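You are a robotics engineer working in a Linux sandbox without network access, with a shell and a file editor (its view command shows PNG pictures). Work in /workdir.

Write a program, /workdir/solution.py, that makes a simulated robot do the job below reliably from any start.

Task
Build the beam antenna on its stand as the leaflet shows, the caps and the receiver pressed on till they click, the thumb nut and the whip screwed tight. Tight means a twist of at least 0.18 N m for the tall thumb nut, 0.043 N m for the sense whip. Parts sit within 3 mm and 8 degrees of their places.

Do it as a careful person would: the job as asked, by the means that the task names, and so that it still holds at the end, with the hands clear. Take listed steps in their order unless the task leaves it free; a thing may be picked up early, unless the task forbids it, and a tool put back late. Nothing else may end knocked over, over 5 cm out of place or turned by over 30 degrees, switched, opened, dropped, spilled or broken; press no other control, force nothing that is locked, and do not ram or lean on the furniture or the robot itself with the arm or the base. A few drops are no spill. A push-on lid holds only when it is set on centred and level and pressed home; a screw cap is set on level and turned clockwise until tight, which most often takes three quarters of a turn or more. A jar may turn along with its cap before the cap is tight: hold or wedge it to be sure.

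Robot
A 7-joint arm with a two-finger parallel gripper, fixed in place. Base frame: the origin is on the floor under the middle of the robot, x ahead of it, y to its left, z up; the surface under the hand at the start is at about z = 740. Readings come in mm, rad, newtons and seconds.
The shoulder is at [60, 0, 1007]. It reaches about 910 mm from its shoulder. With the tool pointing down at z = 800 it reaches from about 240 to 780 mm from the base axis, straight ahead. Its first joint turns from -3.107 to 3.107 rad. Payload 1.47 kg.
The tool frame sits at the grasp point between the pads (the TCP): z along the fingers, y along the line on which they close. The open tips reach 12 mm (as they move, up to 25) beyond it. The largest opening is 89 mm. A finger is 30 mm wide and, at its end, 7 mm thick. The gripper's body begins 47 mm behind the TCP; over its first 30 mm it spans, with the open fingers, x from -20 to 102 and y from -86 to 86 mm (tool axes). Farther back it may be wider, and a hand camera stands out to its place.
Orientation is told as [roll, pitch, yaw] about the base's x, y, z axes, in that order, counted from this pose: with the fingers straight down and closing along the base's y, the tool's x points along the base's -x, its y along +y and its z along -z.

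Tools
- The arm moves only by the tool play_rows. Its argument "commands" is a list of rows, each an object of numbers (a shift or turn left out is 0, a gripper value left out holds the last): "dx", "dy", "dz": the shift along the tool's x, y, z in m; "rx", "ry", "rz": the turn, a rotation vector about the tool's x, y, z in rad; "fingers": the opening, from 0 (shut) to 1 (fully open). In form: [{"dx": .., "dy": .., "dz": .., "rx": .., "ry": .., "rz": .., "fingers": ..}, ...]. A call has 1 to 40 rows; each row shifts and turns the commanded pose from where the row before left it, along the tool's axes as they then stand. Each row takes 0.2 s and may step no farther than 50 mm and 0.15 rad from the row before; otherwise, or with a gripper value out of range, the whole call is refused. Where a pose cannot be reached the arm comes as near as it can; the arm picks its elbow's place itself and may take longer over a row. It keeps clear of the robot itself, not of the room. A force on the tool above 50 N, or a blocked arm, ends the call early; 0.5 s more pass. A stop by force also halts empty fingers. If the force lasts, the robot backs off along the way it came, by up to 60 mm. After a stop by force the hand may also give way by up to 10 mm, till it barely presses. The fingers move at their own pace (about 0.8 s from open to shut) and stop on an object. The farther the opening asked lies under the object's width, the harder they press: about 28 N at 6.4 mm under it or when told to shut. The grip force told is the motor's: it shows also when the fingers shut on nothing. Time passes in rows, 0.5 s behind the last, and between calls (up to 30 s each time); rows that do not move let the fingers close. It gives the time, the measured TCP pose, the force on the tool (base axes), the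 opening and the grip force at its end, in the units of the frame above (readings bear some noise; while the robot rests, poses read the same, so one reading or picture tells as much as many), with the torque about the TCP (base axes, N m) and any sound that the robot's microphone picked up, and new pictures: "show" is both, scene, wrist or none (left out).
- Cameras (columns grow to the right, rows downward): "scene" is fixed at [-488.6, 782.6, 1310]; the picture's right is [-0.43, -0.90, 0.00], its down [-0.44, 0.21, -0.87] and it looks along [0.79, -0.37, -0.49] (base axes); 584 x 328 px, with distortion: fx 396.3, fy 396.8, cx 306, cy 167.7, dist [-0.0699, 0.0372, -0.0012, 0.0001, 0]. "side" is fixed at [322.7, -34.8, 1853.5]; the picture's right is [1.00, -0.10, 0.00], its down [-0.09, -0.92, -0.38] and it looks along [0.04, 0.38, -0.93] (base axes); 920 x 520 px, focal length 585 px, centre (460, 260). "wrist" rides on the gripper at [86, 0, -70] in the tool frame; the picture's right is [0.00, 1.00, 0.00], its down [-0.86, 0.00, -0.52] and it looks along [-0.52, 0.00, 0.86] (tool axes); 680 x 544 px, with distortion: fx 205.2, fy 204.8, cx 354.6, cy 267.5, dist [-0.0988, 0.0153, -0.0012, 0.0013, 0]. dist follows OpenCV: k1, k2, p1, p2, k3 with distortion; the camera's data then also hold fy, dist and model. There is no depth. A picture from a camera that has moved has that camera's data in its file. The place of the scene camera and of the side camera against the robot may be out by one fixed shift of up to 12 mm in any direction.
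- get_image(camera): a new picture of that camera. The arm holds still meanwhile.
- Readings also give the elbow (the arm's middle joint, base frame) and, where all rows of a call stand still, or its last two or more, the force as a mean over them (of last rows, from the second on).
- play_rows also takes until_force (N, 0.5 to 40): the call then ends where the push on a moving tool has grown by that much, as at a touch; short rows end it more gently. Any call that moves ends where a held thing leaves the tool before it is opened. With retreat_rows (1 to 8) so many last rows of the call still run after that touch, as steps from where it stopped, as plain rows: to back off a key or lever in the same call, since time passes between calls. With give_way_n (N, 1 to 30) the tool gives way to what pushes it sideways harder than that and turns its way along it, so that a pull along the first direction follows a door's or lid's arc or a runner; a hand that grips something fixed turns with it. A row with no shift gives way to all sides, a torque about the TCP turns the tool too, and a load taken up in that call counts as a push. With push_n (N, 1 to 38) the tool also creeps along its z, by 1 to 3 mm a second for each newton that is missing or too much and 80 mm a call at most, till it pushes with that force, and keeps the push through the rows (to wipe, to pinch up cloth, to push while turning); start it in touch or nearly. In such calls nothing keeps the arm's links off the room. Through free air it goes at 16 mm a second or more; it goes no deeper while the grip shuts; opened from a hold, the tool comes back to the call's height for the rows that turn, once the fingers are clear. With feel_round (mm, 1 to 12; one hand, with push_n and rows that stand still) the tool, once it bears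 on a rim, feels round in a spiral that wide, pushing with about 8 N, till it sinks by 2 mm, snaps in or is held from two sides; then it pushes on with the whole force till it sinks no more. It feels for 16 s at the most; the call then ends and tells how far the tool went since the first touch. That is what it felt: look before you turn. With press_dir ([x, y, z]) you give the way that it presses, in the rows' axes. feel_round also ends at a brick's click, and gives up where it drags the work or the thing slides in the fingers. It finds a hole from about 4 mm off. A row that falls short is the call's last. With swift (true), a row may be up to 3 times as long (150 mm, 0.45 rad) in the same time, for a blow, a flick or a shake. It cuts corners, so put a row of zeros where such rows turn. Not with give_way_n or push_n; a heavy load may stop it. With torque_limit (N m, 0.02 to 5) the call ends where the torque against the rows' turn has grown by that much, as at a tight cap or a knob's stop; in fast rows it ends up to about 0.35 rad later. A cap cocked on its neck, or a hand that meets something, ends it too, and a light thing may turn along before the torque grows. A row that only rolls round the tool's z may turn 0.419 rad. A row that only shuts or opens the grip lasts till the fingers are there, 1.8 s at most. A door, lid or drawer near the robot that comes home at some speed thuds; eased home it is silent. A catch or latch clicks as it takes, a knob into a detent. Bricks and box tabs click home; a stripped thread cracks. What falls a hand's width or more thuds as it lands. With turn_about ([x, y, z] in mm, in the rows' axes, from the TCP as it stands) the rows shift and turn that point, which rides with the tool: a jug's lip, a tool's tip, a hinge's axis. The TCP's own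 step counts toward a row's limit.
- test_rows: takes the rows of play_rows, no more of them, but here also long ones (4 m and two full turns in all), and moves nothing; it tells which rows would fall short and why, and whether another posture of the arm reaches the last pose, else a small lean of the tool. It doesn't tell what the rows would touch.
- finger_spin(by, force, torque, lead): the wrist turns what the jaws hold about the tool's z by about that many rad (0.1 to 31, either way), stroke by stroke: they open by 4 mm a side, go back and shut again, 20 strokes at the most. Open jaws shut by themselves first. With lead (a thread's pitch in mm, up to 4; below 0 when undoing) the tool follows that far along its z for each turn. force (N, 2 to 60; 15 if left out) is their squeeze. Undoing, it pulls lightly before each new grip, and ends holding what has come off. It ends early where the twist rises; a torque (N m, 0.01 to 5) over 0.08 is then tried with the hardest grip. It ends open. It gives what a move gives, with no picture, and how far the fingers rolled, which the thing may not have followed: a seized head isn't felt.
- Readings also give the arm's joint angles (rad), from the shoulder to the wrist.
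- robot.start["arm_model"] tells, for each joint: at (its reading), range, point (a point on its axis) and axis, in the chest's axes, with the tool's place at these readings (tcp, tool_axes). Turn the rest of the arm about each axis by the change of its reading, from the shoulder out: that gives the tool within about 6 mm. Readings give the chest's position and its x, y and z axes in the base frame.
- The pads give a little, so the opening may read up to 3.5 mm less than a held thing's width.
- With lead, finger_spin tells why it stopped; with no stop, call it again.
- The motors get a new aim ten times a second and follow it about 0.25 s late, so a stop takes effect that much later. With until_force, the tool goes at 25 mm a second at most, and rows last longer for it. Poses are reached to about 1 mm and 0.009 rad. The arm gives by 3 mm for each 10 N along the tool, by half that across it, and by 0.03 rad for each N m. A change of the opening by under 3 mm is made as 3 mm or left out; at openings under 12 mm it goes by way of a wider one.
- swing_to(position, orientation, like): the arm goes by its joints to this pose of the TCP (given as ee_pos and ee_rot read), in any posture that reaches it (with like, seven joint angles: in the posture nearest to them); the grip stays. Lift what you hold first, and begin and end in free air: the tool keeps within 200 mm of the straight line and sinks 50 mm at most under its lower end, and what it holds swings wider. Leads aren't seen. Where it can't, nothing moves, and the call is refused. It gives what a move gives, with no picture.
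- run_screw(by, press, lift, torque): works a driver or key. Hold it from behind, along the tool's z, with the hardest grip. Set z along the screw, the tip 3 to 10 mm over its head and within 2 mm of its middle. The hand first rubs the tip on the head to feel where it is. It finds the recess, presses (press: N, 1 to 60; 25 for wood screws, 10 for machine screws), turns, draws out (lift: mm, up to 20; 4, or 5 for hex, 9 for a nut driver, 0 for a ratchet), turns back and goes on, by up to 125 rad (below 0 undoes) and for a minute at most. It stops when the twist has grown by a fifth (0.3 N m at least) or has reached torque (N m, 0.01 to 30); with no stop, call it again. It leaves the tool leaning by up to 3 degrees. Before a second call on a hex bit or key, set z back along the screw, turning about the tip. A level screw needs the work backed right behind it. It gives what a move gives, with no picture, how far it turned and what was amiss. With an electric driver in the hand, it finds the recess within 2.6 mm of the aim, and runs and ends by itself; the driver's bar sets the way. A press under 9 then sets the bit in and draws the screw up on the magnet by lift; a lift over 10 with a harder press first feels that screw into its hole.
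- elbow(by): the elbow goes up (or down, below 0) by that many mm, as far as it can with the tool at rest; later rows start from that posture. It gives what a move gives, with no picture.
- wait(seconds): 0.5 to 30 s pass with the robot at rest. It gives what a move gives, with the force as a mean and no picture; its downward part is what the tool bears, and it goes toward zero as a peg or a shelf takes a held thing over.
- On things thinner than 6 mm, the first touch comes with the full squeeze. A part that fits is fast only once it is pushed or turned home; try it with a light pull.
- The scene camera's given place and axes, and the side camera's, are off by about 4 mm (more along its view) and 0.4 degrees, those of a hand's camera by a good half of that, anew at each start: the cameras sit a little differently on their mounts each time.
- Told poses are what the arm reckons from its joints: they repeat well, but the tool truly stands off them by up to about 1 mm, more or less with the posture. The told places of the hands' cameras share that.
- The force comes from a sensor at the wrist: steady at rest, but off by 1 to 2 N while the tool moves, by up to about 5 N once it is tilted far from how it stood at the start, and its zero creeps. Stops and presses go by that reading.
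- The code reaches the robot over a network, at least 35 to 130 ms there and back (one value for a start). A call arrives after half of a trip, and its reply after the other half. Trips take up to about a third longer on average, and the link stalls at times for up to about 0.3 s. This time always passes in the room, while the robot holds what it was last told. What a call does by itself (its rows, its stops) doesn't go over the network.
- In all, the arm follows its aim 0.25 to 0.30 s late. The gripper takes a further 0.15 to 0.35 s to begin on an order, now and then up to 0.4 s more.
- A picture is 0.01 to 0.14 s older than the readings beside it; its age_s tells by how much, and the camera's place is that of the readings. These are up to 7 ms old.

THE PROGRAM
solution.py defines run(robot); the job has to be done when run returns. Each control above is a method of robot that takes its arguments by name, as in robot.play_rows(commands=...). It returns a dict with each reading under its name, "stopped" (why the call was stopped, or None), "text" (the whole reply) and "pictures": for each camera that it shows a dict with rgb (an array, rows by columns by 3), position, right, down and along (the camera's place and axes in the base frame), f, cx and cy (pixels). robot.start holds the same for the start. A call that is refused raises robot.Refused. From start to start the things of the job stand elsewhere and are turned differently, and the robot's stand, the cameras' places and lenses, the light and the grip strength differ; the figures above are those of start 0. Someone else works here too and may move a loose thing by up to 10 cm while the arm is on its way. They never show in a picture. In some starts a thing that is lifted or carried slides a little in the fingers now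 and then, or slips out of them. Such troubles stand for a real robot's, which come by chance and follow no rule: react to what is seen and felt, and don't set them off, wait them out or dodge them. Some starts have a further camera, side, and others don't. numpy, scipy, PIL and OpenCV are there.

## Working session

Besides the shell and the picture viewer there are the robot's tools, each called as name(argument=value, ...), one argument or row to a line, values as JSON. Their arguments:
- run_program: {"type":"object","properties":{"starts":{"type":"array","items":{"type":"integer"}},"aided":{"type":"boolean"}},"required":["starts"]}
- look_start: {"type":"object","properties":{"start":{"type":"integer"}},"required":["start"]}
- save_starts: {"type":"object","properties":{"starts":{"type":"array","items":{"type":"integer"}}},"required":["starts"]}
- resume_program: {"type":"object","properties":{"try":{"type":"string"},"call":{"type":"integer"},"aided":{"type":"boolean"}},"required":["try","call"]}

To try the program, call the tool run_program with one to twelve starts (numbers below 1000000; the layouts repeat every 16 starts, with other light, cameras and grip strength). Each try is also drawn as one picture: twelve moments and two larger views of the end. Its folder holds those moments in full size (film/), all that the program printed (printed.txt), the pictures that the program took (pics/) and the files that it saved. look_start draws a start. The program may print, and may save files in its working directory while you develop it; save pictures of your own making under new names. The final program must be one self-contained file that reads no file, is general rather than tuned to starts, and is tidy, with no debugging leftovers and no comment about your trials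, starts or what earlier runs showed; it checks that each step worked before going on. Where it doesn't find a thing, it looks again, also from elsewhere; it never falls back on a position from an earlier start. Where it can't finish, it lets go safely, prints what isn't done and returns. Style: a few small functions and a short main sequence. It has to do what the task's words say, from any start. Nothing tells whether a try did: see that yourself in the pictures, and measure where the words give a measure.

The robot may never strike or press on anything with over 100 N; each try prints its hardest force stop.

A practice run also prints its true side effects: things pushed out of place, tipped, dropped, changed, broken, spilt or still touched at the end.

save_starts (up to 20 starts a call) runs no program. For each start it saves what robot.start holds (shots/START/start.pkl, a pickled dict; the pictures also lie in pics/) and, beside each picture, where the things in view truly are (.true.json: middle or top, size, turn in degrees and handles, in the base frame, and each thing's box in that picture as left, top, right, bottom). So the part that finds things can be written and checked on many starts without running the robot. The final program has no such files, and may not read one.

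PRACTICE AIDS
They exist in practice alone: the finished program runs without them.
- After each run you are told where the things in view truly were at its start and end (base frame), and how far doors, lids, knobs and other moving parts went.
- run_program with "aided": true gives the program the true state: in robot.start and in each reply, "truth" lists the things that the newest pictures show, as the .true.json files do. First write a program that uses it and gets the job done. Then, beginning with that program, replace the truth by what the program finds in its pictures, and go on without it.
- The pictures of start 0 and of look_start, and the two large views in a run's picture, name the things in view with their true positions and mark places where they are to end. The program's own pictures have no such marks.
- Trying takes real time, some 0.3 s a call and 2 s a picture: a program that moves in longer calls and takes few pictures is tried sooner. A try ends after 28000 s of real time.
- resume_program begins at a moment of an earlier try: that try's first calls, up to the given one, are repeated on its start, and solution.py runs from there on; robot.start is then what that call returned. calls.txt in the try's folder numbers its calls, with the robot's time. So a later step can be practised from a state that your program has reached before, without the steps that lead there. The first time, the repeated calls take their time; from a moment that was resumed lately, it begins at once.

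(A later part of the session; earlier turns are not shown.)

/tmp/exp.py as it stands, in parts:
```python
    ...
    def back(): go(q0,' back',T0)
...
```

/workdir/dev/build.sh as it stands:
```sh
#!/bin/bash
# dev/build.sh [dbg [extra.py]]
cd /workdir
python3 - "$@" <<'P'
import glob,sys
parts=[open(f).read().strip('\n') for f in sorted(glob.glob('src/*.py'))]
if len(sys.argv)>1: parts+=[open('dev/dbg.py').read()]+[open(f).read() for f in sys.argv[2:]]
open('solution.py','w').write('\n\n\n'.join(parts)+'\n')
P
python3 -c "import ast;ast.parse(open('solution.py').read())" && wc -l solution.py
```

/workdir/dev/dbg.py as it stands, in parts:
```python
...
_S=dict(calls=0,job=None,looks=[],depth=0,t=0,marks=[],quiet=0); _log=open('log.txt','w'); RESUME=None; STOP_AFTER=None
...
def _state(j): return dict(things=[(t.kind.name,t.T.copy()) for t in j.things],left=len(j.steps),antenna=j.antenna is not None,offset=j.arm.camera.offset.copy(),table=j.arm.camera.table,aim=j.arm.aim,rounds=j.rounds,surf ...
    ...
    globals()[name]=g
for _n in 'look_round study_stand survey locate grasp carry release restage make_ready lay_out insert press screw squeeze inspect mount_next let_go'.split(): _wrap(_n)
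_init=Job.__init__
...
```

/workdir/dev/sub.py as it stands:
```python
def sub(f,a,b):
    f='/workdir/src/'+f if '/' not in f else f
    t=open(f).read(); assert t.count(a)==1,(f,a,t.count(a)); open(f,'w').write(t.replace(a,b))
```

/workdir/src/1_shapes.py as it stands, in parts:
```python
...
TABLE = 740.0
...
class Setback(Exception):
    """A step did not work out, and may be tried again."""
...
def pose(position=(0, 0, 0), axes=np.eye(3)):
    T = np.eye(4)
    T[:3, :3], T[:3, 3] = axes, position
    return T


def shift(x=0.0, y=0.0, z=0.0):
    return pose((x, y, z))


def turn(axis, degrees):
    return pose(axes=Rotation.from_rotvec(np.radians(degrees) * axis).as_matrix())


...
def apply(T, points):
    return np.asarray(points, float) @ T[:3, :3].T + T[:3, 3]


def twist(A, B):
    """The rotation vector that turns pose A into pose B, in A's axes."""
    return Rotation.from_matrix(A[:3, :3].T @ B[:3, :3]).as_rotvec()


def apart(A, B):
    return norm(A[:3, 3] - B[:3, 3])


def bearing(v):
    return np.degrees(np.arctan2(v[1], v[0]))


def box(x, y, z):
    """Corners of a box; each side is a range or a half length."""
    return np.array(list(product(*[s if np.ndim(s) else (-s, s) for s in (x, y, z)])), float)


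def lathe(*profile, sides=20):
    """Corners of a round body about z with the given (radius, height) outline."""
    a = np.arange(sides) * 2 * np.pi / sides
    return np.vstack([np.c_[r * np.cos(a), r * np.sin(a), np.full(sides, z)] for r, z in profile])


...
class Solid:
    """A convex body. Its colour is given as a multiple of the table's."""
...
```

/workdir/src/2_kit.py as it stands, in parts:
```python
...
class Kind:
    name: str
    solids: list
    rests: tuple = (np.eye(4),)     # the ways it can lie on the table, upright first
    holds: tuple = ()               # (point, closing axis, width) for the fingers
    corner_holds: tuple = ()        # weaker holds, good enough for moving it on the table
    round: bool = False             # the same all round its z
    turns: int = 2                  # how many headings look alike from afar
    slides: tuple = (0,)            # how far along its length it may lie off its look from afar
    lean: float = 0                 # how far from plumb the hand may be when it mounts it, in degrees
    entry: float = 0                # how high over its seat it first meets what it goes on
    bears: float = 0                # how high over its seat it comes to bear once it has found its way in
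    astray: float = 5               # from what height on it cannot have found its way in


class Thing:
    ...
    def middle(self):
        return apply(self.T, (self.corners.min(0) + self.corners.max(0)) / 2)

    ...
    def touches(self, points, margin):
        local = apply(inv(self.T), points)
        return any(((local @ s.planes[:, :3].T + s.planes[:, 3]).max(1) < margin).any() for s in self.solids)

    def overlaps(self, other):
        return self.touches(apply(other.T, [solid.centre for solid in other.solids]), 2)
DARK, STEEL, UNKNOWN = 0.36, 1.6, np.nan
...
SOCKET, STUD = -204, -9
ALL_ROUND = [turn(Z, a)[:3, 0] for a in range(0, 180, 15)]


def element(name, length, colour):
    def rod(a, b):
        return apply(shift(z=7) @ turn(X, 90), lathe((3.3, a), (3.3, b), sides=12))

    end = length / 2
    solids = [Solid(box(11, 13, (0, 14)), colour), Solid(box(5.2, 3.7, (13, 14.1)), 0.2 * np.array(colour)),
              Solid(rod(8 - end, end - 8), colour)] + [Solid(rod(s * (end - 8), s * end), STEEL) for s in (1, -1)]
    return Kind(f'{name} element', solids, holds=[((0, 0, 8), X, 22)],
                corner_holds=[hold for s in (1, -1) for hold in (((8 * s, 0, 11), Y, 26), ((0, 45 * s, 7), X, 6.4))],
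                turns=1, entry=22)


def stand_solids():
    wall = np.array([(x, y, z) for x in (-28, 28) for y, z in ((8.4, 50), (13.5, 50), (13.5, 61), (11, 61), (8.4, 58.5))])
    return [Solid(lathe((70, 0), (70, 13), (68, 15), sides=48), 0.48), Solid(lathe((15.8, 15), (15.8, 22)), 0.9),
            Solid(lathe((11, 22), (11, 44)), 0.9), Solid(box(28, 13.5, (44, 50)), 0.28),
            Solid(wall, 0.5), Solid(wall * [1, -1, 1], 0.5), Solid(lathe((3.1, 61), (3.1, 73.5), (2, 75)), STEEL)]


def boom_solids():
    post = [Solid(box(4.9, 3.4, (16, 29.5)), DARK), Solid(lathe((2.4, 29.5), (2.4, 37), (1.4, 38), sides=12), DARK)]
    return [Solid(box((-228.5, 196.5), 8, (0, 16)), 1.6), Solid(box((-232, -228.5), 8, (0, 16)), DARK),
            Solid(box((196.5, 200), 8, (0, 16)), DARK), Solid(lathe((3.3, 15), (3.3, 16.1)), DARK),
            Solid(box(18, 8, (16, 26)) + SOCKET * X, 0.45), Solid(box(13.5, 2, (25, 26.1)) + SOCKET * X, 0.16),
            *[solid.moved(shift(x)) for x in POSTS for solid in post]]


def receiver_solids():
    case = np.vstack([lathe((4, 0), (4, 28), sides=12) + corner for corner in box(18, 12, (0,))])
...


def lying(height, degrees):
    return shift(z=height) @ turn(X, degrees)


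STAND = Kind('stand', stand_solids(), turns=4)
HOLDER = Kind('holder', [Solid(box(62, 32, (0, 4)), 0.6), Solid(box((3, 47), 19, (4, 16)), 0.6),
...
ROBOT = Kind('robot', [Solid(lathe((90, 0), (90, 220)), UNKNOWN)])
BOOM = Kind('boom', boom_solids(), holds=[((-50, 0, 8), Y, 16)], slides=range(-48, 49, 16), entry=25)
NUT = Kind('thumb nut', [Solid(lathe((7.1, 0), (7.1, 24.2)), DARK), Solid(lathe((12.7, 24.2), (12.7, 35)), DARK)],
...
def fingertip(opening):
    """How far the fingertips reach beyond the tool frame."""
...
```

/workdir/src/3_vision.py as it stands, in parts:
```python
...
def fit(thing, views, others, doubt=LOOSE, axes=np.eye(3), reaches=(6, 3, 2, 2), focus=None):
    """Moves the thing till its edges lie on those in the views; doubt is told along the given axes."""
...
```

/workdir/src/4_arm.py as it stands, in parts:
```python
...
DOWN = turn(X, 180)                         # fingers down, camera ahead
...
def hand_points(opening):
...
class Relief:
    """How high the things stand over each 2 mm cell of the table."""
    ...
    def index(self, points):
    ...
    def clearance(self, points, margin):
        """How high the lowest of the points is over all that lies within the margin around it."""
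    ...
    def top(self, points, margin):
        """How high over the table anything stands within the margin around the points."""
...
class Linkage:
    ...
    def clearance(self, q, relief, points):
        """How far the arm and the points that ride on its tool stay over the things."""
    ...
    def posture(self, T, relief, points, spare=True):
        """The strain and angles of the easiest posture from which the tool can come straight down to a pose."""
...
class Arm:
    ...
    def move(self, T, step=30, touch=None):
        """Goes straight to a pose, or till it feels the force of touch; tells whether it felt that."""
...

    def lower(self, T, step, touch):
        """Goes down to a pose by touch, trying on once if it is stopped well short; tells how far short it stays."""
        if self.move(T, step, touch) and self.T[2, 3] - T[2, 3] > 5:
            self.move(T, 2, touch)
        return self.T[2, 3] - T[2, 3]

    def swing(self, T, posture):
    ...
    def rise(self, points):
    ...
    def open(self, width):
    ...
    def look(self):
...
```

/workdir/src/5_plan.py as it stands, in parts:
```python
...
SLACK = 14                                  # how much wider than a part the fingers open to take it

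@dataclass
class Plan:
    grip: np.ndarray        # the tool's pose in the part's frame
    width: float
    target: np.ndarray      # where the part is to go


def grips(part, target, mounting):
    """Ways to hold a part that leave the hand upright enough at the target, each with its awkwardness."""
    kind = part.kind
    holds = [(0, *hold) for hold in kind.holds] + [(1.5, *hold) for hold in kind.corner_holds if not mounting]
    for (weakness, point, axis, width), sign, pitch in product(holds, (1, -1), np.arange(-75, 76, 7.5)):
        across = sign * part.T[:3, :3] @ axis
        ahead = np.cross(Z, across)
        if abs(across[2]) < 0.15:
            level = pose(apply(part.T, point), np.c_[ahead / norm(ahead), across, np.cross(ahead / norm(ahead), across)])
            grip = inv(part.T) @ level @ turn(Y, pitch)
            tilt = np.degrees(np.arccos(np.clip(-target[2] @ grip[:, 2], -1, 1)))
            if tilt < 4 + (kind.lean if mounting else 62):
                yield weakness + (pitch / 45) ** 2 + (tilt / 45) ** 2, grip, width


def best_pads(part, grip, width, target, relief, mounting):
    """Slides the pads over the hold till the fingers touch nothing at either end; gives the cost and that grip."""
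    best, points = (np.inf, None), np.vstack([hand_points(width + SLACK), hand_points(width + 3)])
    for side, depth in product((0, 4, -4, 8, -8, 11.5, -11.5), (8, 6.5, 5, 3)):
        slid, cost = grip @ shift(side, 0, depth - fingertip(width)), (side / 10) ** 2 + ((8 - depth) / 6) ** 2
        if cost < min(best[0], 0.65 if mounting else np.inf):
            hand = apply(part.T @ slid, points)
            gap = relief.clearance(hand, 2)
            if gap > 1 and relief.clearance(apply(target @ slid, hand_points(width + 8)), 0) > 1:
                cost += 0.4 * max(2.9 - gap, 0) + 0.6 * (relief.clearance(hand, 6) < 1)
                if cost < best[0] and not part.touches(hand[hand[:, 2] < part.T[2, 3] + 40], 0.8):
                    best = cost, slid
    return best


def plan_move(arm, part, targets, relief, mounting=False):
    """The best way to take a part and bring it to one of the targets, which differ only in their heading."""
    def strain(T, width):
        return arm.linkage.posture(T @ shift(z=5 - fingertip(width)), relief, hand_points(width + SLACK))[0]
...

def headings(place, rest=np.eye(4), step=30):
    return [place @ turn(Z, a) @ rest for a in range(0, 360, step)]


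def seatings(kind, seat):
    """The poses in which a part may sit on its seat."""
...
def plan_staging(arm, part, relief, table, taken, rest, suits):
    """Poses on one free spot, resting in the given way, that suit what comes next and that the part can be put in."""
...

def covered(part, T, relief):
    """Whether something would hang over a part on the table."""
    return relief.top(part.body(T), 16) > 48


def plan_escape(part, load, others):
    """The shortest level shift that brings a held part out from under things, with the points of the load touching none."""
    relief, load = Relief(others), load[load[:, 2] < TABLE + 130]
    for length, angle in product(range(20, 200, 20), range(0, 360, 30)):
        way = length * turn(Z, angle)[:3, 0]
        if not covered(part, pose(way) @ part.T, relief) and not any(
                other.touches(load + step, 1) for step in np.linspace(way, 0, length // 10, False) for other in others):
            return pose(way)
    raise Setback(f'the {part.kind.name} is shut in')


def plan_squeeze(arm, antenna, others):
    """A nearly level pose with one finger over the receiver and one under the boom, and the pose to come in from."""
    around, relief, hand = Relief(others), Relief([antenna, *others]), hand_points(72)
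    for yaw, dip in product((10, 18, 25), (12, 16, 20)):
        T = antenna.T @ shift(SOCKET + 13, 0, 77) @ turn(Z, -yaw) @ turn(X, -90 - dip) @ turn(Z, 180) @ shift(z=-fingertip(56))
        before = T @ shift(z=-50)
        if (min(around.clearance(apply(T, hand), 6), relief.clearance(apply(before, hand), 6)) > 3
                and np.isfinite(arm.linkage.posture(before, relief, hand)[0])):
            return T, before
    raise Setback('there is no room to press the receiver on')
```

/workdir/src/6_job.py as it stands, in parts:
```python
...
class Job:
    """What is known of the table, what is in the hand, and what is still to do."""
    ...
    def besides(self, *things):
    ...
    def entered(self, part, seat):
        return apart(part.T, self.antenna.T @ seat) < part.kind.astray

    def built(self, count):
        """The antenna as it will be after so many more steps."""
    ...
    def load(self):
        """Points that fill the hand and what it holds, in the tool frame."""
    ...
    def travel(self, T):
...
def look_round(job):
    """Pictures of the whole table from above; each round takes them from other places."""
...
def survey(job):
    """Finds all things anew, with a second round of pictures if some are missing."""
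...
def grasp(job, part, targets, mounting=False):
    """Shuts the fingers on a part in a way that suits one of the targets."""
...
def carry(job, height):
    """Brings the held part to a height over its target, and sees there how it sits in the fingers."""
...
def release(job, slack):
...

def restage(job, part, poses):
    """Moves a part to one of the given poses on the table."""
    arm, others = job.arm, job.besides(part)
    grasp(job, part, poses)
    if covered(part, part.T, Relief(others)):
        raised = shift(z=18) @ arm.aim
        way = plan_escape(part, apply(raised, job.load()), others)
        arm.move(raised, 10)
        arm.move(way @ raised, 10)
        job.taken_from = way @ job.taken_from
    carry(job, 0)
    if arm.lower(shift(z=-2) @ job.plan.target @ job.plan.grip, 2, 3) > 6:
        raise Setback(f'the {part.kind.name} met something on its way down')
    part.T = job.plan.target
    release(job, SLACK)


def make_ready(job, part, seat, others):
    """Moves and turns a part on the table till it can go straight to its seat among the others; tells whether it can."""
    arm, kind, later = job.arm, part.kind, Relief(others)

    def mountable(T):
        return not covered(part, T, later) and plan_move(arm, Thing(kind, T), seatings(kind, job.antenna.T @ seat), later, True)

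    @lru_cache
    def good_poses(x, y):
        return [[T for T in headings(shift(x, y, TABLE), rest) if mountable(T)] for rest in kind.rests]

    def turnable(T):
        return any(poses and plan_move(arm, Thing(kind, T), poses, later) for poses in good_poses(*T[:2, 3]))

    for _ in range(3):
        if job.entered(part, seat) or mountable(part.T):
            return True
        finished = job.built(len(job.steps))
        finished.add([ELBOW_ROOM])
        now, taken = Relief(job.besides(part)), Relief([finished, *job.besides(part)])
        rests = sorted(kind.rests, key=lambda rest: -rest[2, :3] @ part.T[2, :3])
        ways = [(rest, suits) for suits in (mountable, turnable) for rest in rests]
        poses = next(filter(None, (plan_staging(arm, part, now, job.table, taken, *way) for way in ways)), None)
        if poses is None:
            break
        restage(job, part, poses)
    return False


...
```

View /tmp/v.png

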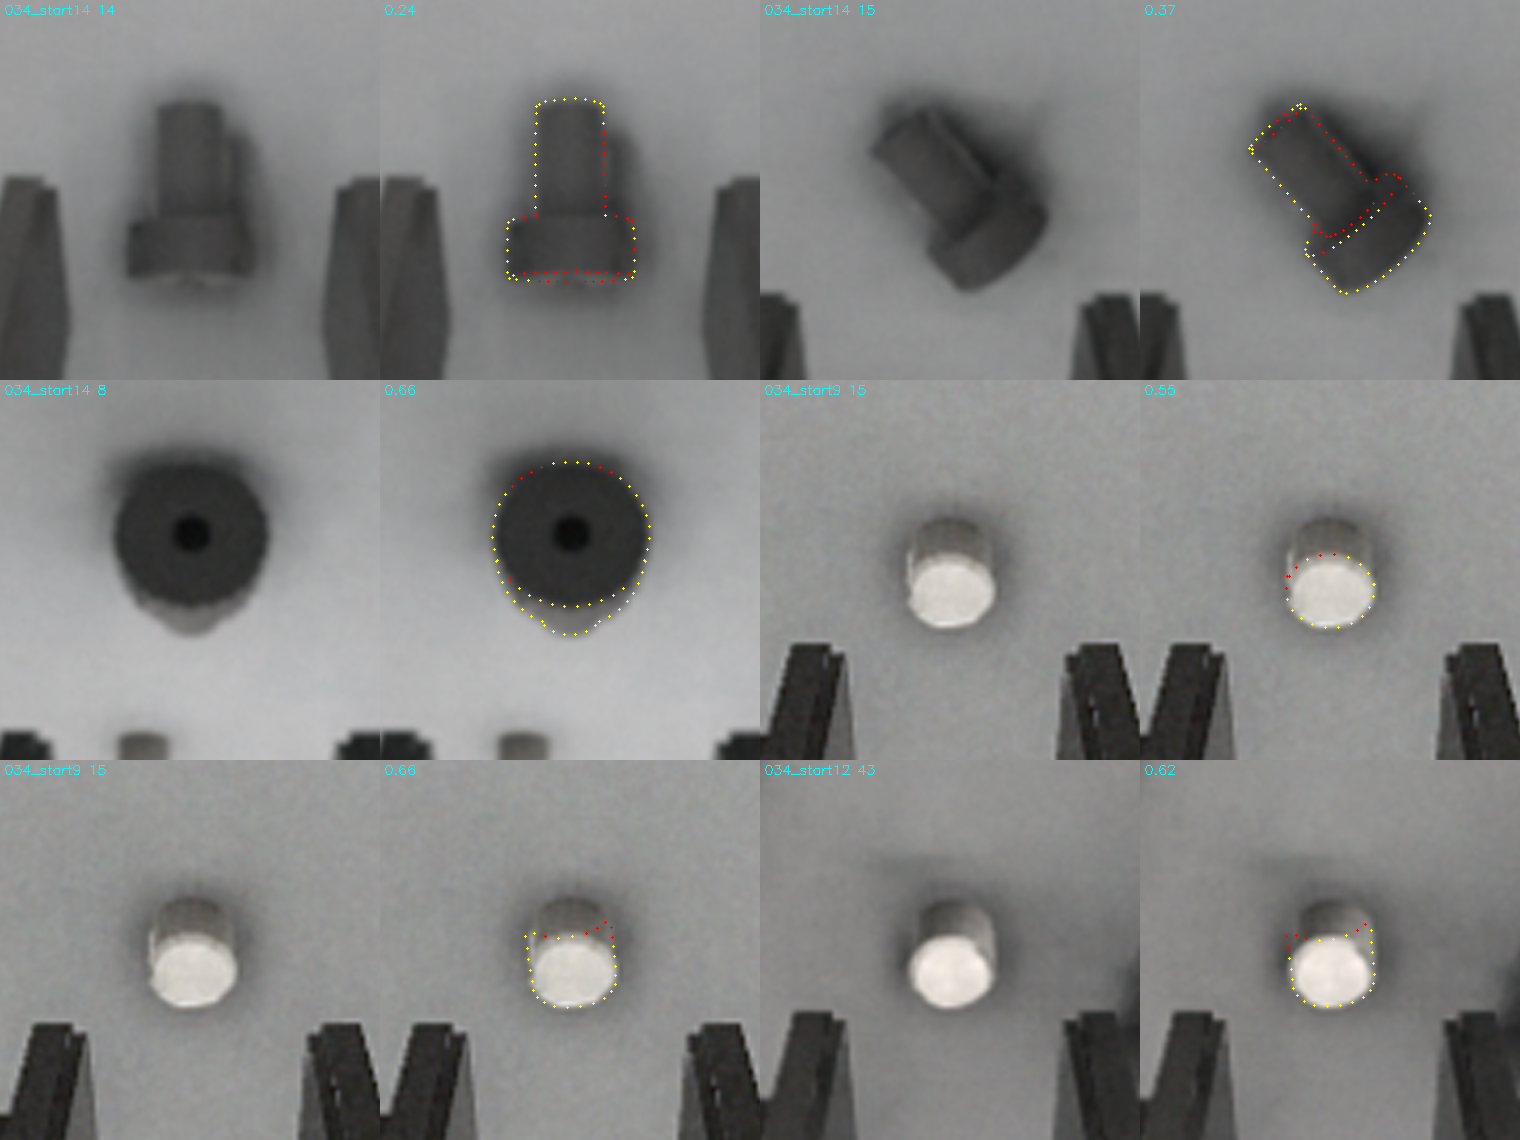

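```bash
cd /workdir; python3 - <<'E'
exec(open('/workdir/dev/sub.py').read())
sub('2_kit.py',"""    rests: tuple = (np.eye(4),)     # the ways it can lie on the table, upright first
""","""    rests: tuple = (np.eye(4),)     # the ways it is laid on the table, upright first
    falls: tuple = ()               # further ways in which it may lie after a fall
""")
s=open('src/2_kit.py').read()
a=s.index('def element('); b=s.index('def stand_solids')
s=s[:a]+'''def lying(height, degrees, axis=X):
    return shift(z=height) @ turn(axis, degrees)


def all_round(height, width):
    return [((0, 0, height), turn(Z, a)[:3, 0], width) for a in range(0, 180, 15)]


def element(name, length, colour):
    def rod(a, b):
        return apply(lying(7, 90), lathe((3.3, a), (3.3, b), sides=12))

    end = length / 2
    solids = [Solid(box(11, 13, (0, 14)), colour), Solid(box(5.2, 3.7, (-0.1, 14.1)), 0.2 * np.array(colour)),
              Solid(rod(8 - end, end - 8), colour)] + [Solid(rod(s * (end - 8), s * end), STEEL) for s in (1, -1)]
    return Kind(f'{name} element', solids, falls=(lying(11, 90, Y),), holds=[((0, 0, 8), X, 22)],
                corner_holds=[hold for s in (1, -1) for hold in (((8 * s, 0, 11), Y, 26), ((0, 45 * s, 7), X, 6.4))],
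                turns=1, entry=22)


'''+s[b:]
s=s.replace("ALL_ROUND = [turn(Z, a)[:3, 0] for a in range(0, 180, 15)]\n","")
s=s.replace('''def lying(height, degrees):
    return shift(z=height) @ turn(X, degrees)


STAND''','STAND')
a=s.index("BOOM = Kind"); b=s.index('STEPS = ')
s=s[:a]+'''BOOM = Kind('boom', boom_solids(), falls=(lying(8, 90), lying(8, -90)), holds=[((-50, 0, 8), Y, 16)],
            corner_holds=[((-44, 0, 24), X, 9.8)], slides=range(-48, 49, 16), entry=25)
NUT = Kind('thumb nut', [Solid(lathe((7.1, 0), (7.1, 24.2)), DARK), Solid(lathe((12.7, 24.2), (12.7, 35)), DARK)],
           rests=(np.eye(4), lying(7.3, 78)), falls=(lying(35, 180),), holds=all_round(30, 25),
           corner_holds=[*all_round(7, 14.2), ((0, 0, 17.5), Z, 35)], round=True, entry=9, bears=6, astray=7.8)
ELEMENTS = [element('blue', 176, (0.55, 0.78, 1.3)), element('red', 164, (1.42, 0.64, 0.6)),
            element('orange', 154, (1.58, 0.89, 0.45)), element('yellow', 148, (1.63, 1.38, 0.56)),
            element('green', 142, (0.55, 1.04, 0.66)), element('purple', 136, (1.01, 0.66, 1.19))]
CAP = Kind('cap', [Solid(lathe((8, 0), (8, 15)), 1.65)], rests=(np.eye(4), lying(8, 90)), holds=all_round(9, 16),
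           corner_holds=[*all_round(4, 16), ((0, 0, 7.5), Z, 15)], round=True, entry=8, bears=1.3)
RECEIVER = Kind('receiver', receiver_solids(), rests=[lying(h, a, axis) for h, axis in ((16, X), (22, Y)) for a in (90, -90)],
                falls=(lying(6.2, 23), lying(6.2, -23)), holds=[((0, 0, 14), X, 44), ((0, 0, 14), Y, 32)],
                corner_holds=[(corner, Z, 29) for corner in box(17, 11, (14,))], turns=4, lean=45, entry=6, bears=1.8, astray=4.6)
WHIP = Kind('whip', [Solid(lathe((7.3, 0), (7.2, 24), (5.2, 30)), DARK), Solid(lathe((5.2, 30), (4.9, 55), (3, 58)), DARK)],
            rests=(np.eye(4), lying(8.5, 93)), holds=all_round(42, 10.3), corner_holds=all_round(12, 14.5),
            round=True, entry=6, bears=3, astray=4.8)

'''+s[b:]
open('src/2_kit.py','w').write(s)
E
cat > dev/e20.py <<'E'
def run(robot):
    job=Job(robot); _S['job']=job; arm=job.arm
    def peek(p):
        c=p.middle()
        for h in (0,100,-100):
            try:
                T=shift(c[0],c[1],TABLE+75)@turn(Z,bearing(c)+h)@DOWN
                arm.rise(job.load()); arm.open(30); job.travel(T); arm.look(); arm.move(T); arm.look()
            except Setback as e: print('peek',e)
        arm.rise(job.load())
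    def stage(p,rest):
        fin=job.built(0); now,taken=Relief(job.besides(p)),Relief([fin,*job.besides(p)])
        restage(job,p,plan_staging(arm,p,now,job.table,taken,rest,lambda T:True))
    global locate
    try:
        survey(job)
        def locate(job,part):
            v=job.arm.look(); fit(part,[v],job.things)
        caps=sorted([t for t in job.things if t.kind is CAP],key=lambda t:abs(norm(t.T[:2,3])-480)); nut=[t for t in job.things if t.kind is NUT][0]
        stage(caps[0],lying(8,90)); peek(caps[0])
        stage(caps[1],lying(8,90)); stage(caps[1],lying(15,180)); peek(caps[1]); peek(caps[2])
        stage(nut,lying(35,180)); peek(nut)
        look_round(job)
    except Exception: print(_tb.format_exc()[-700:])
    _pk.dump(dict(looks=_S['looks'],marks=_S['marks'],start=_S['start'],end=_state(_S['job'])),open('dbg.pkl','wb'))
E
dev/build.sh dbg dev/e20.py
```

```text
1405 solution.py
```

run_program(
  starts=[1,2,9],
  aided=true,
)

```text
start 1: the program ran to its end; ended at 63 s after 19 calls; force stops 0; side effects: none; picture: runs/036_start1/film.png
truly, at the start (base frame, mm): antenna boom middle [343.0, 107.0, 759.0], turned -91.0 degrees; blue antenna element middle [508.0, -281.0, 747.0], turned -180.0 degrees; red antenna element middle [277.0, -250.0, 747.0], turned 170.0 degrees; orange antenna element middle [388.0, -24.0, 747.0], turned -1.0 degrees; yellow antenna element middle [593.0, -312.0, 747.0], turned -140.0 degrees; green antenna element middle [549.0, -103.0, 747.0], turned -63.0 degrees; purple antenna element middle [390.0, -250.0, 747.0], turned -18.0 degrees; tall thumb nut middle [423.0, 131.0, 751.0], turned -83.0 degrees; push cap middle [516.0, 228.0, 747.0], turned 87.0 degrees; push cap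 middle [285.0, 91.0, 747.0], turned -78.0 degrees; push cap middle [390.0, 280.0, 747.0], turned -149.0 degrees; push cap middle [525.0, 296.0, 747.0], turned 83.0 degrees; push cap middle [448.0, 282.0, 747.0], turned -142.0 degrees; push cap middle [726.0, 323.0, 747.0], turned -9.0 degrees; signal receiver middle [483.0, 519.0, 756.0], turned 52.0 degrees; sense whip middle [303.0, 363.0, 747.0], turned 159.0 degrees
truly, at the end (base frame, mm): antenna boom middle [343.0, 107.0, 759.0], turned -91.0 degrees; blue antenna element middle [508.0, -281.0, 747.0], turned -180.0 degrees; red antenna element middle [277.0, -250.0, 747.0], turned 170.0 degrees; orange antenna element middle [388.0, -24.0, 747.0], turned -1.0 degrees; yellow antenna element middle [593.0, -312.0, 747.0], turned -140.0 degrees; green antenna element middle [549.0, -103.0, 747.0], turned -63.0 degrees; purple antenna element middle [390.0, -250.0, 747.0], turned -18.0 degrees; tall thumb nut middle [423.0, 131.0, 751.0], turned -83.0 degrees; push cap middle [516.0, 228.0, 747.0], turned 87.0 degrees; push cap middle [285.0, 91.0, 747.0], turned -78.0 degrees; push cap middle [390.0, 280.0, 747.0], turned -149.0 degrees; push cap middle [525.0, 296.0, 747.0], turned 83.0 degrees; push cap middle [448.0, 282.0, 747.0], turned -142.0 degrees; push cap middle [726.0, 323.0, 747.0], turned -9.0 degrees; signal receiver middle [483.0, 519.0, 756.0], turned 52.0 degrees; sense whip middle [303.0, 363.0, 747.0], turned 159.0 degrees
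 1392, in stage
    restage(job,p,plan_staging(arm,p,now,job.table,taken,rest,lambda T:True))
    ~~~~~~~^^^^^^^^^^^^^^^^^^^^^^^^^^^^^^^^^^^^^^^^^^^^^^^^^^^^^^^^^^^^^^^^^^
  File "solution.py", line 1337, in g
    r=f(job,*a,**k)
  File "solution.py", line 1107, in restage
    grasp(job, part, poses)
    ~~~~~^^^^^^^^^^^^^^^^^^
  File "solution.py", line 1337, in g
    r=f(job,*a,**k)
  File "solution.py", line 1056, in grasp
    plan = plan_move(arm, part, targets, relief, mounting)
  File "solution.py", line 842, in plan_move
    for cost, grip, width in grips(part, targets[0], mounting)]
                                         ~~~~~~~^^^
TypeError: 'NoneType' object is not subscriptable

start 2: the program ran to its end; ended at 64 s after 19 calls; force stops 0; side effects: none; picture: runs/036_start2/film.png
truly, at the start (base frame, mm): antenna boom middle [308.0, -55.0, 759.0], turned -94.0 degrees; blue antenna element middle [469.0, -472.0, 747.0], turned -9.0 degrees; red antenna element middle [389.0, -517.0, 747.0], turned -13.0 degrees; orange antenna element middle [569.0, -203.0, 747.0], turned -109.0 degrees; yellow antenna element middle [417.0, -163.0, 747.0], turned -6.0 degrees; green antenna element middle [629.0, -373.0, 747.0], turned 5.0 degrees; purple antenna element middle [371.0, -335.0, 747.0], turned 93.0 degrees; tall thumb nut middle [632.0, 80.0, 751.0], turned 82.0 degrees; push cap middle [477.0, 313.0, 747.0], turned 34.0 degrees; push cap middle [472.0, 155.0, 747.0], turned -61.0 degrees; push cap middle [372.0, 217.0, 747.0], turned -128.0 degrees; push cap middle [676.0, 152.0, 747.0], turned -52.0 degrees; push cap middle [507.0, 41.0, 747.0], turned 180.0 degrees; push cap middle [360.0, 61.0, 747.0], turned -151.0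 degrees; signal receiver middle [396.0, 336.0, 756.0], turned -98.0 degrees; sense whip middle [712.0, 228.0, 747.0], turned -31.0 degrees
truly, at the end (base frame, mm): antenna boom middle [308.0, -55.0, 759.0], turned -94.0 degrees; blue antenna element middle [469.0, -472.0, 747.0], turned -9.0 degrees; red antenna element middle [389.0, -517.0, 747.0], turned -13.0 degrees; orange antenna element middle [569.0, -203.0, 747.0], turned -109.0 degrees; yellow antenna element middle [417.0, -163.0, 747.0], turned -6.0 degrees; green antenna element middle [629.0, -373.0, 747.0], turned 5.0 degrees; purple antenna element middle [371.0, -335.0, 747.0], turned 93.0 degrees; tall thumb nut middle [632.0, 80.0, 751.0], turned 82.0 degrees; push cap middle [477.0, 313.0, 747.0], turned 34.0 degrees; push cap middle [472.0, 155.0, 747.0], turned -61.0 degrees; push cap middle [372.0, 217.0, 747.0], turned -128.0 degrees; push cap middle [676.0, 152.0, 747.0], turned -52.0 degrees; push cap middle [507.0, 41.0, 747.0], turned 180.0 degrees; push cap middle [360.0, 61.0, 747.0], turned -151.0 degrees; signal receiver middle [396.0, 336.0, 756.0], turned -98.0 degrees; sense whip middle [712.0, 228.0, 747.0], turned -31.0 degrees
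 1392, in stage
    restage(job,p,plan_staging(arm,p,now,job.table,taken,rest,lambda T:True))
    ~~~~~~~^^^^^^^^^^^^^^^^^^^^^^^^^^^^^^^^^^^^^^^^^^^^^^^^^^^^^^^^^^^^^^^^^^
  File "solution.py", line 1337, in g
    r=f(job,*a,**k)
  File "solution.py", line 1107, in restage
    grasp(job, part, poses)
    ~~~~~^^^^^^^^^^^^^^^^^^
  File "solution.py", line 1337, in g
    r=f(job,*a,**k)
  File "solution.py", line 1056, in grasp
    plan = plan_move(arm, part, targets, relief, mounting)
  File "solution.py", line 842, in plan_move
    for cost, grip, width in grips(part, targets[0], mounting)]
                                         ~~~~~~~^^^
TypeError: 'NoneType' object is not subscriptable

start 9: the program ran to its end; ended at 60 s after 18 calls; force stops 0; side effects: none; picture: runs/036_start9/film.png
truly, at the start (base frame, mm): antenna boom middle [303.0, 205.0, 759.0], turned 145.0 degrees; blue antenna element middle [716.0, 45.0, 747.0], turned 53.0 degrees; red antenna element middle [549.0, -65.0, 747.0], turned 45.0 degrees; orange antenna element middle [831.0, 171.0, 747.0], turned -174.0 degrees; yellow antenna element middle [683.0, 3.0, 747.0], turned 47.0 degrees; green antenna element middle [649.0, 253.0, 747.0], turned -10.0 degrees; purple antenna element middle [626.0, -56.0, 747.0], turned 45.0 degrees; tall thumb nut middle [143.0, 487.0, 751.0], turned 163.0 degrees; push cap middle [60.0, 542.0, 747.0], turned 130.0 degrees; push cap middle [114.0, 415.0, 747.0], turned 114.0 degrees; push cap middle [45.0, 621.0, 747.0], turned 29.0 degrees; push cap middle [398.0, 410.0, 747.0], turned 31.0 degrees; push cap middle [326.0, 353.0, 747.0], turned 153.0 degrees; push cap middle [357.0, 594.0, 747.0], turned 37.0 degrees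; signal receiver middle [45.0, 476.0, 756.0], turned 173.0 degrees; sense whip middle [213.0, 420.0, 747.0], turned 89.0 degrees
truly, at the end (base frame, mm): antenna boom middle [303.0, 205.0, 759.0], turned 145.0 degrees; blue antenna element middle [716.0, 45.0, 747.0], turned 53.0 degrees; red antenna element middle [549.0, -65.0, 747.0], turned 45.0 degrees; orange antenna element middle [831.0, 171.0, 747.0], turned -174.0 degrees; yellow antenna element middle [683.0, 3.0, 747.0], turned 47.0 degrees; green antenna element middle [649.0, 253.0, 747.0], turned -10.0 degrees; purple antenna element middle [626.0, -56.0, 747.0], turned 45.0 degrees; tall thumb nut middle [143.0, 487.0, 751.0], turned 163.0 degrees; push cap middle [60.0, 542.0, 747.0], turned 130.0 degrees; push cap middle [114.0, 415.0, 747.0], turned 114.0 degrees; push cap middle [45.0, 621.0, 747.0], turned 29.0 degrees; push cap middle [398.0, 410.0, 747.0], turned 31.0 degrees; push cap middle [326.0, 353.0, 747.0], turned 153.0 degrees; push cap middle [357.0, 594.0, 747.0], turned 37.0 degrees; signal receiver middle [45.0, 476.0, 756.0], turned 173.0 degrees; sense whip middle [213.0, 420.0, 747.0], turned 89.0 degrees
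 1392, in stage
    restage(job,p,plan_staging(arm,p,now,job.table,taken,rest,lambda T:True))
    ~~~~~~~^^^^^^^^^^^^^^^^^^^^^^^^^^^^^^^^^^^^^^^^^^^^^^^^^^^^^^^^^^^^^^^^^^
  File "solution.py", line 1337, in g
    r=f(job,*a,**k)
  File "solution.py", line 1107, in restage
    grasp(job, part, poses)
    ~~~~~^^^^^^^^^^^^^^^^^^
  File "solution.py", line 1337, in g
    r=f(job,*a,**k)
  File "solution.py", line 1056, in grasp
    plan = plan_move(arm, part, targets, relief, mounting)
  File "solution.py", line 842, in plan_move
    for cost, grip, width in grips(part, targets[0], mounting)]
                                         ~~~~~~~^^^
TypeError: 'NoneType' object is not subscriptable
```

```bash
cd /workdir; python3 - <<'E'
exec(open('/workdir/dev/sub.py').read())
sub('1_shapes.py',"""        local = apply(inv(self.T), points)
        return any(((local @ s.planes[:, :3].T + s.planes[:, 3]).max(1) < margin).any() for s in self.solids)
""","""        local = apply(inv(self.T), points)
        local = local[((local > self.corners.min(0) - margin) & (local < self.corners.max(0) + margin)).all(1)]
        return any(((local @ s.planes[:, :3].T + s.planes[:, 3]).max(1) < margin).any() for s in self.solids)
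""")
s=open('src/5_plan.py').read()
a=s.index('@dataclass\nclass Plan'); b=s.index('def headings')
s=s[:a]+'''@dataclass
class Plan:
    grip: np.ndarray        # the tool's pose in the part's frame
    width: float
    target: np.ndarray      # where the part is to go
    gap: float = 0          # how high over the target the fingers have to let go of it


def grips(part, target, mounting):
    """Ways to hold a part that leave the hand upright enough at the target, each with its awkwardness."""
    kind = part.kind
    holds = [(0, *hold) for hold in kind.holds] + [(1.5, *hold) for hold in kind.corner_holds if not mounting]
    for (weakness, point, axis, width), sign, pitch in product(holds, (1, -1), np.arange(-75, 76, 7.5)):
        across = sign * part.T[:3, :3] @ axis
        ahead = np.cross(Z, across)
        if abs(across[2]) < (0.25 if weakness else 0.15):
            level = pose(apply(part.T, point), np.c_[ahead / norm(ahead), across, np.cross(ahead / norm(ahead), across)])
            grip = inv(part.T) @ level @ turn(Y, pitch)
            tilt = np.degrees(np.arccos(np.clip(-target[2] @ grip[:, 2], -1, 1)))
            if tilt < 4 + (kind.lean if mounting else max(62, abs(pitch))):
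                yield weakness + (pitch / 45) ** 2 + (tilt / 45) ** 2, grip, width


def best_pads(part, plan, relief, mounting):
    """Slides the pads over the hold till the fingers touch nothing at either end; gives the cost and that plan."""
    best, width = (np.inf, None), plan.width
    points = np.vstack([hand_points(width + SLACK), hand_points(width + 3)])
    for side, depth in product((0, 4, -4, 8, -8, 11.5, -11.5), (8, 6.5, 5, 3)):
        grip, cost = plan.grip @ shift(side, 0, depth - fingertip(width)), (side / 10) ** 2 + ((8 - depth) / 6) ** 2
        if cost < min(best[0], 0.65 if mounting else np.inf):
            hand = apply(part.T @ grip, points)
            room = relief.clearance(hand, 2)
            gap = max(1 - relief.clearance(apply(plan.target @ grip, hand_points(width + 8)), 0), 0)
            if room > 1 and gap <= (0 if mounting else 14):
                cost += 0.4 * max(2.9 - room, 0) + 0.6 * (relief.clearance(hand, 6) < 1) + 2 * (gap > 0) + gap / 6
                if cost < best[0] and not part.touches(hand, 0.8):
                    best = cost, Plan(grip, width, plan.target, gap)
    return best


def in_reach(arm, part, plan, relief):
    load = np.vstack([hand_points(plan.width + SLACK), part.body(inv(plan.grip))])
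    return all(arm.linkage.posture(T @ plan.grip, relief, load, spare=0.4)[1] is not None for T in (part.T, plan.target))


def plan_move(arm, part, targets, relief, mounting=False):
    """The best way to take a part and bring it to one of the targets, which differ only in their heading."""
    def strain(T, width):
        return arm.linkage.posture(T @ shift(z=5 - fingertip(width)), relief, hand_points(width + SLACK))[0]

    options = [(cost + 0.2 * norm(twist(arm.T, part.T @ grip)), grip, width)
               for cost, grip, width in grips(part, targets[0], mounting)]
    least, best = np.inf, None
    for cost, grip, width in sorted(options, key=lambda option: option[0]):
        if cost + 0.1 < least and (cost := cost + strain(part.T @ grip, width)) < least:
            strains = [strain(target @ grip, width) for target in targets]
            for i in np.argsort(strains)[:3]:
                if cost + strains[i] < least:
                    extra, plan = best_pads(part, Plan(grip, width, targets[i]), relief, mounting)
                    if cost + strains[i] + extra < least and in_reach(arm, part, plan, relief):
                        least, best = cost + strains[i] + extra, plan
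    return best


'''+s[b:]
a=s.index('def covered'); b=s.index('def plan_squeeze')
s=s[:a]+'''def covered(part, T, relief):
    """Whether something would hang over a part."""
    body = part.body(T)
    return relief.top(body, 12) > body[:, 2].min() - TABLE + 48


def plan_drawing_out(arm, part, others):
    """A hold that the hand can slide into from the side, and the place in the open to which it slides back."""
    relief, bare = Relief(others), Relief([])
    for _, grip, width in sorted(grips(part, part.T, False), key=lambda option: option[0]):
        plan = best_pads(part, Plan(grip, width, part.T), bare, False)[1]
        for sign in (1, -1) if plan else ():
            hand = apply(part.T @ plan.grip, hand_points(width + SLACK))
            load = np.vstack([hand, part.body(shift(z=3) @ part.T)])
            for way in np.outer(sign * np.arange(0, 240, 10), np.cross(Z, (part.T @ grip)[:3, 1])):
                if part.touches(hand + way, 0.8) or any(other.touches(load + way, 2) for other in others):
                    break
                plan.target = pose(way) @ part.T
                if norm(way) > 20 and relief.clearance(load + way, 30) > 0 and in_reach(arm, part, plan, relief):
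                    return plan
    return None


'''+s[b:]
open('src/5_plan.py','w').write(s)

sub('6_job.py',"""        return apart(part.T, self.antenna.T @ seat) < part.kind.astray
""","""        return any(apart(part.T, T) < part.kind.astray and norm(twist(part.T, T)) < 0.35
                   for T in seatings(part.kind, self.antenna.T @ seat))
""")
s=open('src/6_job.py').read()
a=s.index('def restage'); b=s.index('def make_ready')
s=s[:a]+'''def restage(job, part, poses):
    """Moves a part to one of the given poses on the table."""
    grasp(job, part, poses)
    plan = job.plan
    carry(job, plan.gap)
    if job.arm.lower(shift(z=plan.gap - 2) @ plan.target @ plan.grip, 2, 3) > 6:
        raise Setback(f'the {part.kind.name} met something on its way down')
    part.T = plan.target
    release(job, SLACK)


def draw_out(job, part, plan):
    """Slides the hand in from the side to a part that cannot be taken from above, and draws it into the open."""
    arm, way = job.arm, plan.target @ inv(part.T)
    arm.rise(job.load())
    arm.open(plan.width + SLACK)
    job.travel(plan.target @ plan.grip)
    arm.lower(shift(z=2) @ plan.target @ plan.grip, 10, 4)
    fit(part, [arm.look()], job.things, (3, 3, 0.3, 0.003, 0.003, 0.1))
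    outside = way @ part.T @ plan.grip
    arm.move(outside)
    try:
        if arm.lower(part.T @ plan.grip, 5, 3) < 4:
            arm.open(0)
    finally:
        arm.move(shift(z=2) @ arm.aim)
        arm.move(shift(z=2) @ outside, 10)
    if not arm.holds(plan.width):
        raise Setback(f'the {part.kind.name} did not come out')
    job.plan, part.T = plan, way @ part.T
    release(job, SLACK)


'''+s[b:]
s=s.replace("""    for _ in range(3):
        if job.entered(part, seat) or mountable(part.T):""","""    for _ in range(5):
        if job.entered(part, seat) or mountable(part.T):""")
s=s.replace("""        ways = [(rest, suits) for suits in (mountable, turnable) for rest in rests]
        poses = next(filter(None, (plan_staging(arm, part, now, job.table, taken, *way) for way in ways)), None)
        if poses is None:
            break
        restage(job, part, poses)
    return False
""","""        ways = [(rest, suits) for suits in (mountable, turnable) for rest in rests if not covered(part, part.T, now)]
        if poses := next(filter(None, (plan_staging(arm, part, now, job.table, taken, *way) for way in ways)), None):
            restage(job, part, poses)
        elif plan := plan_drawing_out(arm, part, job.besides(part)):
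            draw_out(job, part, plan)
        else:
            break
    return False
""")
open('src/6_job.py','w').write(s)
sub('4_arm.py','''        """Goes down to a pose by touch, trying on once if it is stopped well short; tells how far short it stays."""
        if self.move(T, step, touch) and self.T[2, 3] - T[2, 3] > 5:
            self.move(T, 2, touch)
        return self.T[2, 3] - T[2, 3]
''','''        """Goes to a pose by touch, trying on once if it is stopped well short; tells how far short it stays."""
        if self.move(T, step, touch) and apart(self.aim, T) > 5:
            self.move(T, 2, touch)
        return apart(self.aim, T)
''')
E
sed -i 's/\.lower(/.feel(/g; s/def lower(/def feel(/' src/*.py; grep -n "feel(" src/*.py | cut -c1-120
sed -i "s/'look_round study_stand survey locate grasp carry release restage/'look_round study_stand survey locate grasp carry release draw_out restage/" dev/dbg.py
cat dev/t_plan.py; cat /tmp/pl.sh
```

```text
src/4_arm.py:149:    def feel(self, T, step, touch):
src/6_job.py:151:    short = arm.feel(part.T @ plan.grip, 5, 4)
src/6_job.py:196:    if arm.feel(shift(z=-2) @ job.plan.target @ job.plan.grip, 2, 3) > 6:
src/6_job.py:250:        arm.feel(shift(*error / 2, kind.bears - 1) @ goal, 2, 4)
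src/6_job.py:343:        arm.feel(shift(z=-1) @ job.taken_from, 4, 3)
exec(open('/workdir/dev/env.py').read())
KINDS={x.name:x for x in [STAND,BOOM,HOLDER,LEAFLET,*ELEMENTS,RECEIVER,CAP,NUT,WHIP]}
class Fake:
    class Refused(Exception): pass
    def __init__(s,start): s.start=start
def desc(job,part,plan):
    a=part.T@plan.grip; b=plan.target@plan.grip; hold=[h for h in [*part.kind.holds,*part.kind.corner_holds] if h[2]==plan.width]
    p=min([apply(inv(plan.grip),h[0]) for h in hold],key=lambda p:norm(p-[0,0,20]))
    return f"{part.kind.name.split()[0]}[r{norm(part.T[:2,3]):.0f} t{np.degrees(np.arccos(min(1,-a[2,2]))):.0f}/{np.degrees(np.arccos(min(1,-b[2,2]))):.0f} s{p[0]:.0f} d{fingertip(plan.width)-p[2]:.1f} w{plan.width:.0f}]"
def go(job,T,n):
    relief=Relief(job.besides(job.held)); pts=job.load(); end=job.arm.linkage.posture(T,relief,pts,False)[1]
    if end is None: n.append('UNREACH'); return
    try: r=job.arm.linkage.route(job.q,end,relief,pts); n.append(len(r))
    except Setback: n.append('NOROUTE')
    job.q=end; job.arm.T=T
def fake_move(job,part,targets,lean,tag):
    plan=plan_move(job.arm,part,targets,Relief(job.besides(part)),tag!='*'); n=[]
    job.arm.reply=dict(opening=plan.width+14); go(job,part.T@plan.grip,n); job.held,job.plan=part,plan; job.arm.reply=dict(opening=plan.width); go(job,plan.target@plan.grip,n); job.held=None
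    d=desc(job,part,plan)
    if tag=='*' or any(isinstance(x,str) for x in n) or 't0/0 s0' not in d.replace('s-0','s0'): out.append(tag+d+''.join(x for x in n if isinstance(x,str)))
    job.plan=plan
def grasp(job,part,poses): fake_move(job,part,poses,0,'*'); job.arm.aim=job.taken_from=part.T@job.plan.grip
def draw(job,full=0):
    cells=grid((450,100),680,2.5,TABLE); th=job.things+([job.built(16)] if full else [])
    h,c=from_above(th,cells); return np.clip(np.nan_to_num(c,nan=0.2)*130,0,255)[::-1,60:-60,::-1].copy()
def carry(job,h): pass
def release(job,s): pass
for s in map(int,sys.argv[1:]):
    t0=time.time(); st=pickle.load(open(f'/workdir/data/survey{s}.pkl','rb'))[0]; job=Job(Fake(st)); job.arm.lower=lambda *a:0; out=[]; job.arm.move=lambda *a:out.append('ESC')
    job.things+=[Thing(KINDS[n],T) for n,T in pickle.load(open(f'/workdir/data/found{s}.pkl','rb'))]
    if s==0 and ELEMENTS[0] in job.missing(): job.things.append(Thing(ELEMENTS[0],shift(842,338,TABLE)@turn(Z,47)))
    if s==8 and CAP in job.missing(): job.things.append(Thing(CAP,shift(*max([t['centre'] for t in truths(8) if 'cap' in t['name']],key=lambda c:norm(c[:2]))[:2],TABLE)))
    a=job.antenna=[t for t in job.things if t.kind is STAND][0]; lf=[t for t in job.things if t.kind is LEAFLET][0]
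    a.T=pose(a.T[:3,3])@turn(Z,45*round(bearing(lf.T[:,1])/45)-90); job.table=np.load(f'/workdir/data/table{s}.npy'); job.q=np.array([0,-.1,0,2.1,0,.95,0])
    before=draw(job); lay_out(job); out.append('|'); t1=time.time(); cv2.imwrite(f'/tmp/p{s}.png',np.uint8(draw(job,1)*0.7+0.3*before))
    while job.steps:
        kind,seat=job.steps[0]; part=next(iter(job.turns()))
        if not make_ready(job,part,seat,job.besides(part)): out.append('FAIL '+kind.name+str(part.T[:2,3].round()))
        else: fake_move(job,part,seatings(kind,a.T@seat),kind.lean,'')
        job.things.remove(part); a.add([x.moved(seat) for x in kind.solids]); job.steps.pop(0)
        if kind is RECEIVER:
            try: T,b=plan_squeeze(job.arm,a,job.besides(a)); n=[]; job.arm.reply=dict(opening=72); go(job,b,n); out.append(f'sq{n}')
            except Setback as e: out.append('NO SQUEEZE')
    print(f'{s:2d} {t1-t0:.0f}+{time.time()-t1:.0f}s',' '.join(out),flush=True)
cd /workdir; (timeout 560 python3 dev/t_plan.py 0 2 4 6 8 10 12 14 > /tmp/a.txt 2>&1 & timeout 560 python3 dev/t_plan.py 1 3 5 7 9 11 13 15 > /tmp/b.txt 2>&1; wait); sort -n /tmp/a.txt /tmp/b.txt
python3 - <<'P'
import cv2,numpy as np
ims=[cv2.imread(f'/tmp/p{s}.png') for s in range(16)]
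cv2.imwrite('/tmp/v.png',np.vstack([np.hstack(ims[i:i+4]) for i in range(0,16,4)]))
PTraceback (most recent call last):
  File "<stdin>", line 2, in <module>
  File "<string>", line 3, in sub
AssertionError: ('/workdir/src/1_shapes.py', '        local = apply(inv(self.T), points)\n        return any(((local @ s.planes[:, :3].T + s.planes[:, 3]).max(1) < margin).any() for s in self.solids)\n', 0)
```

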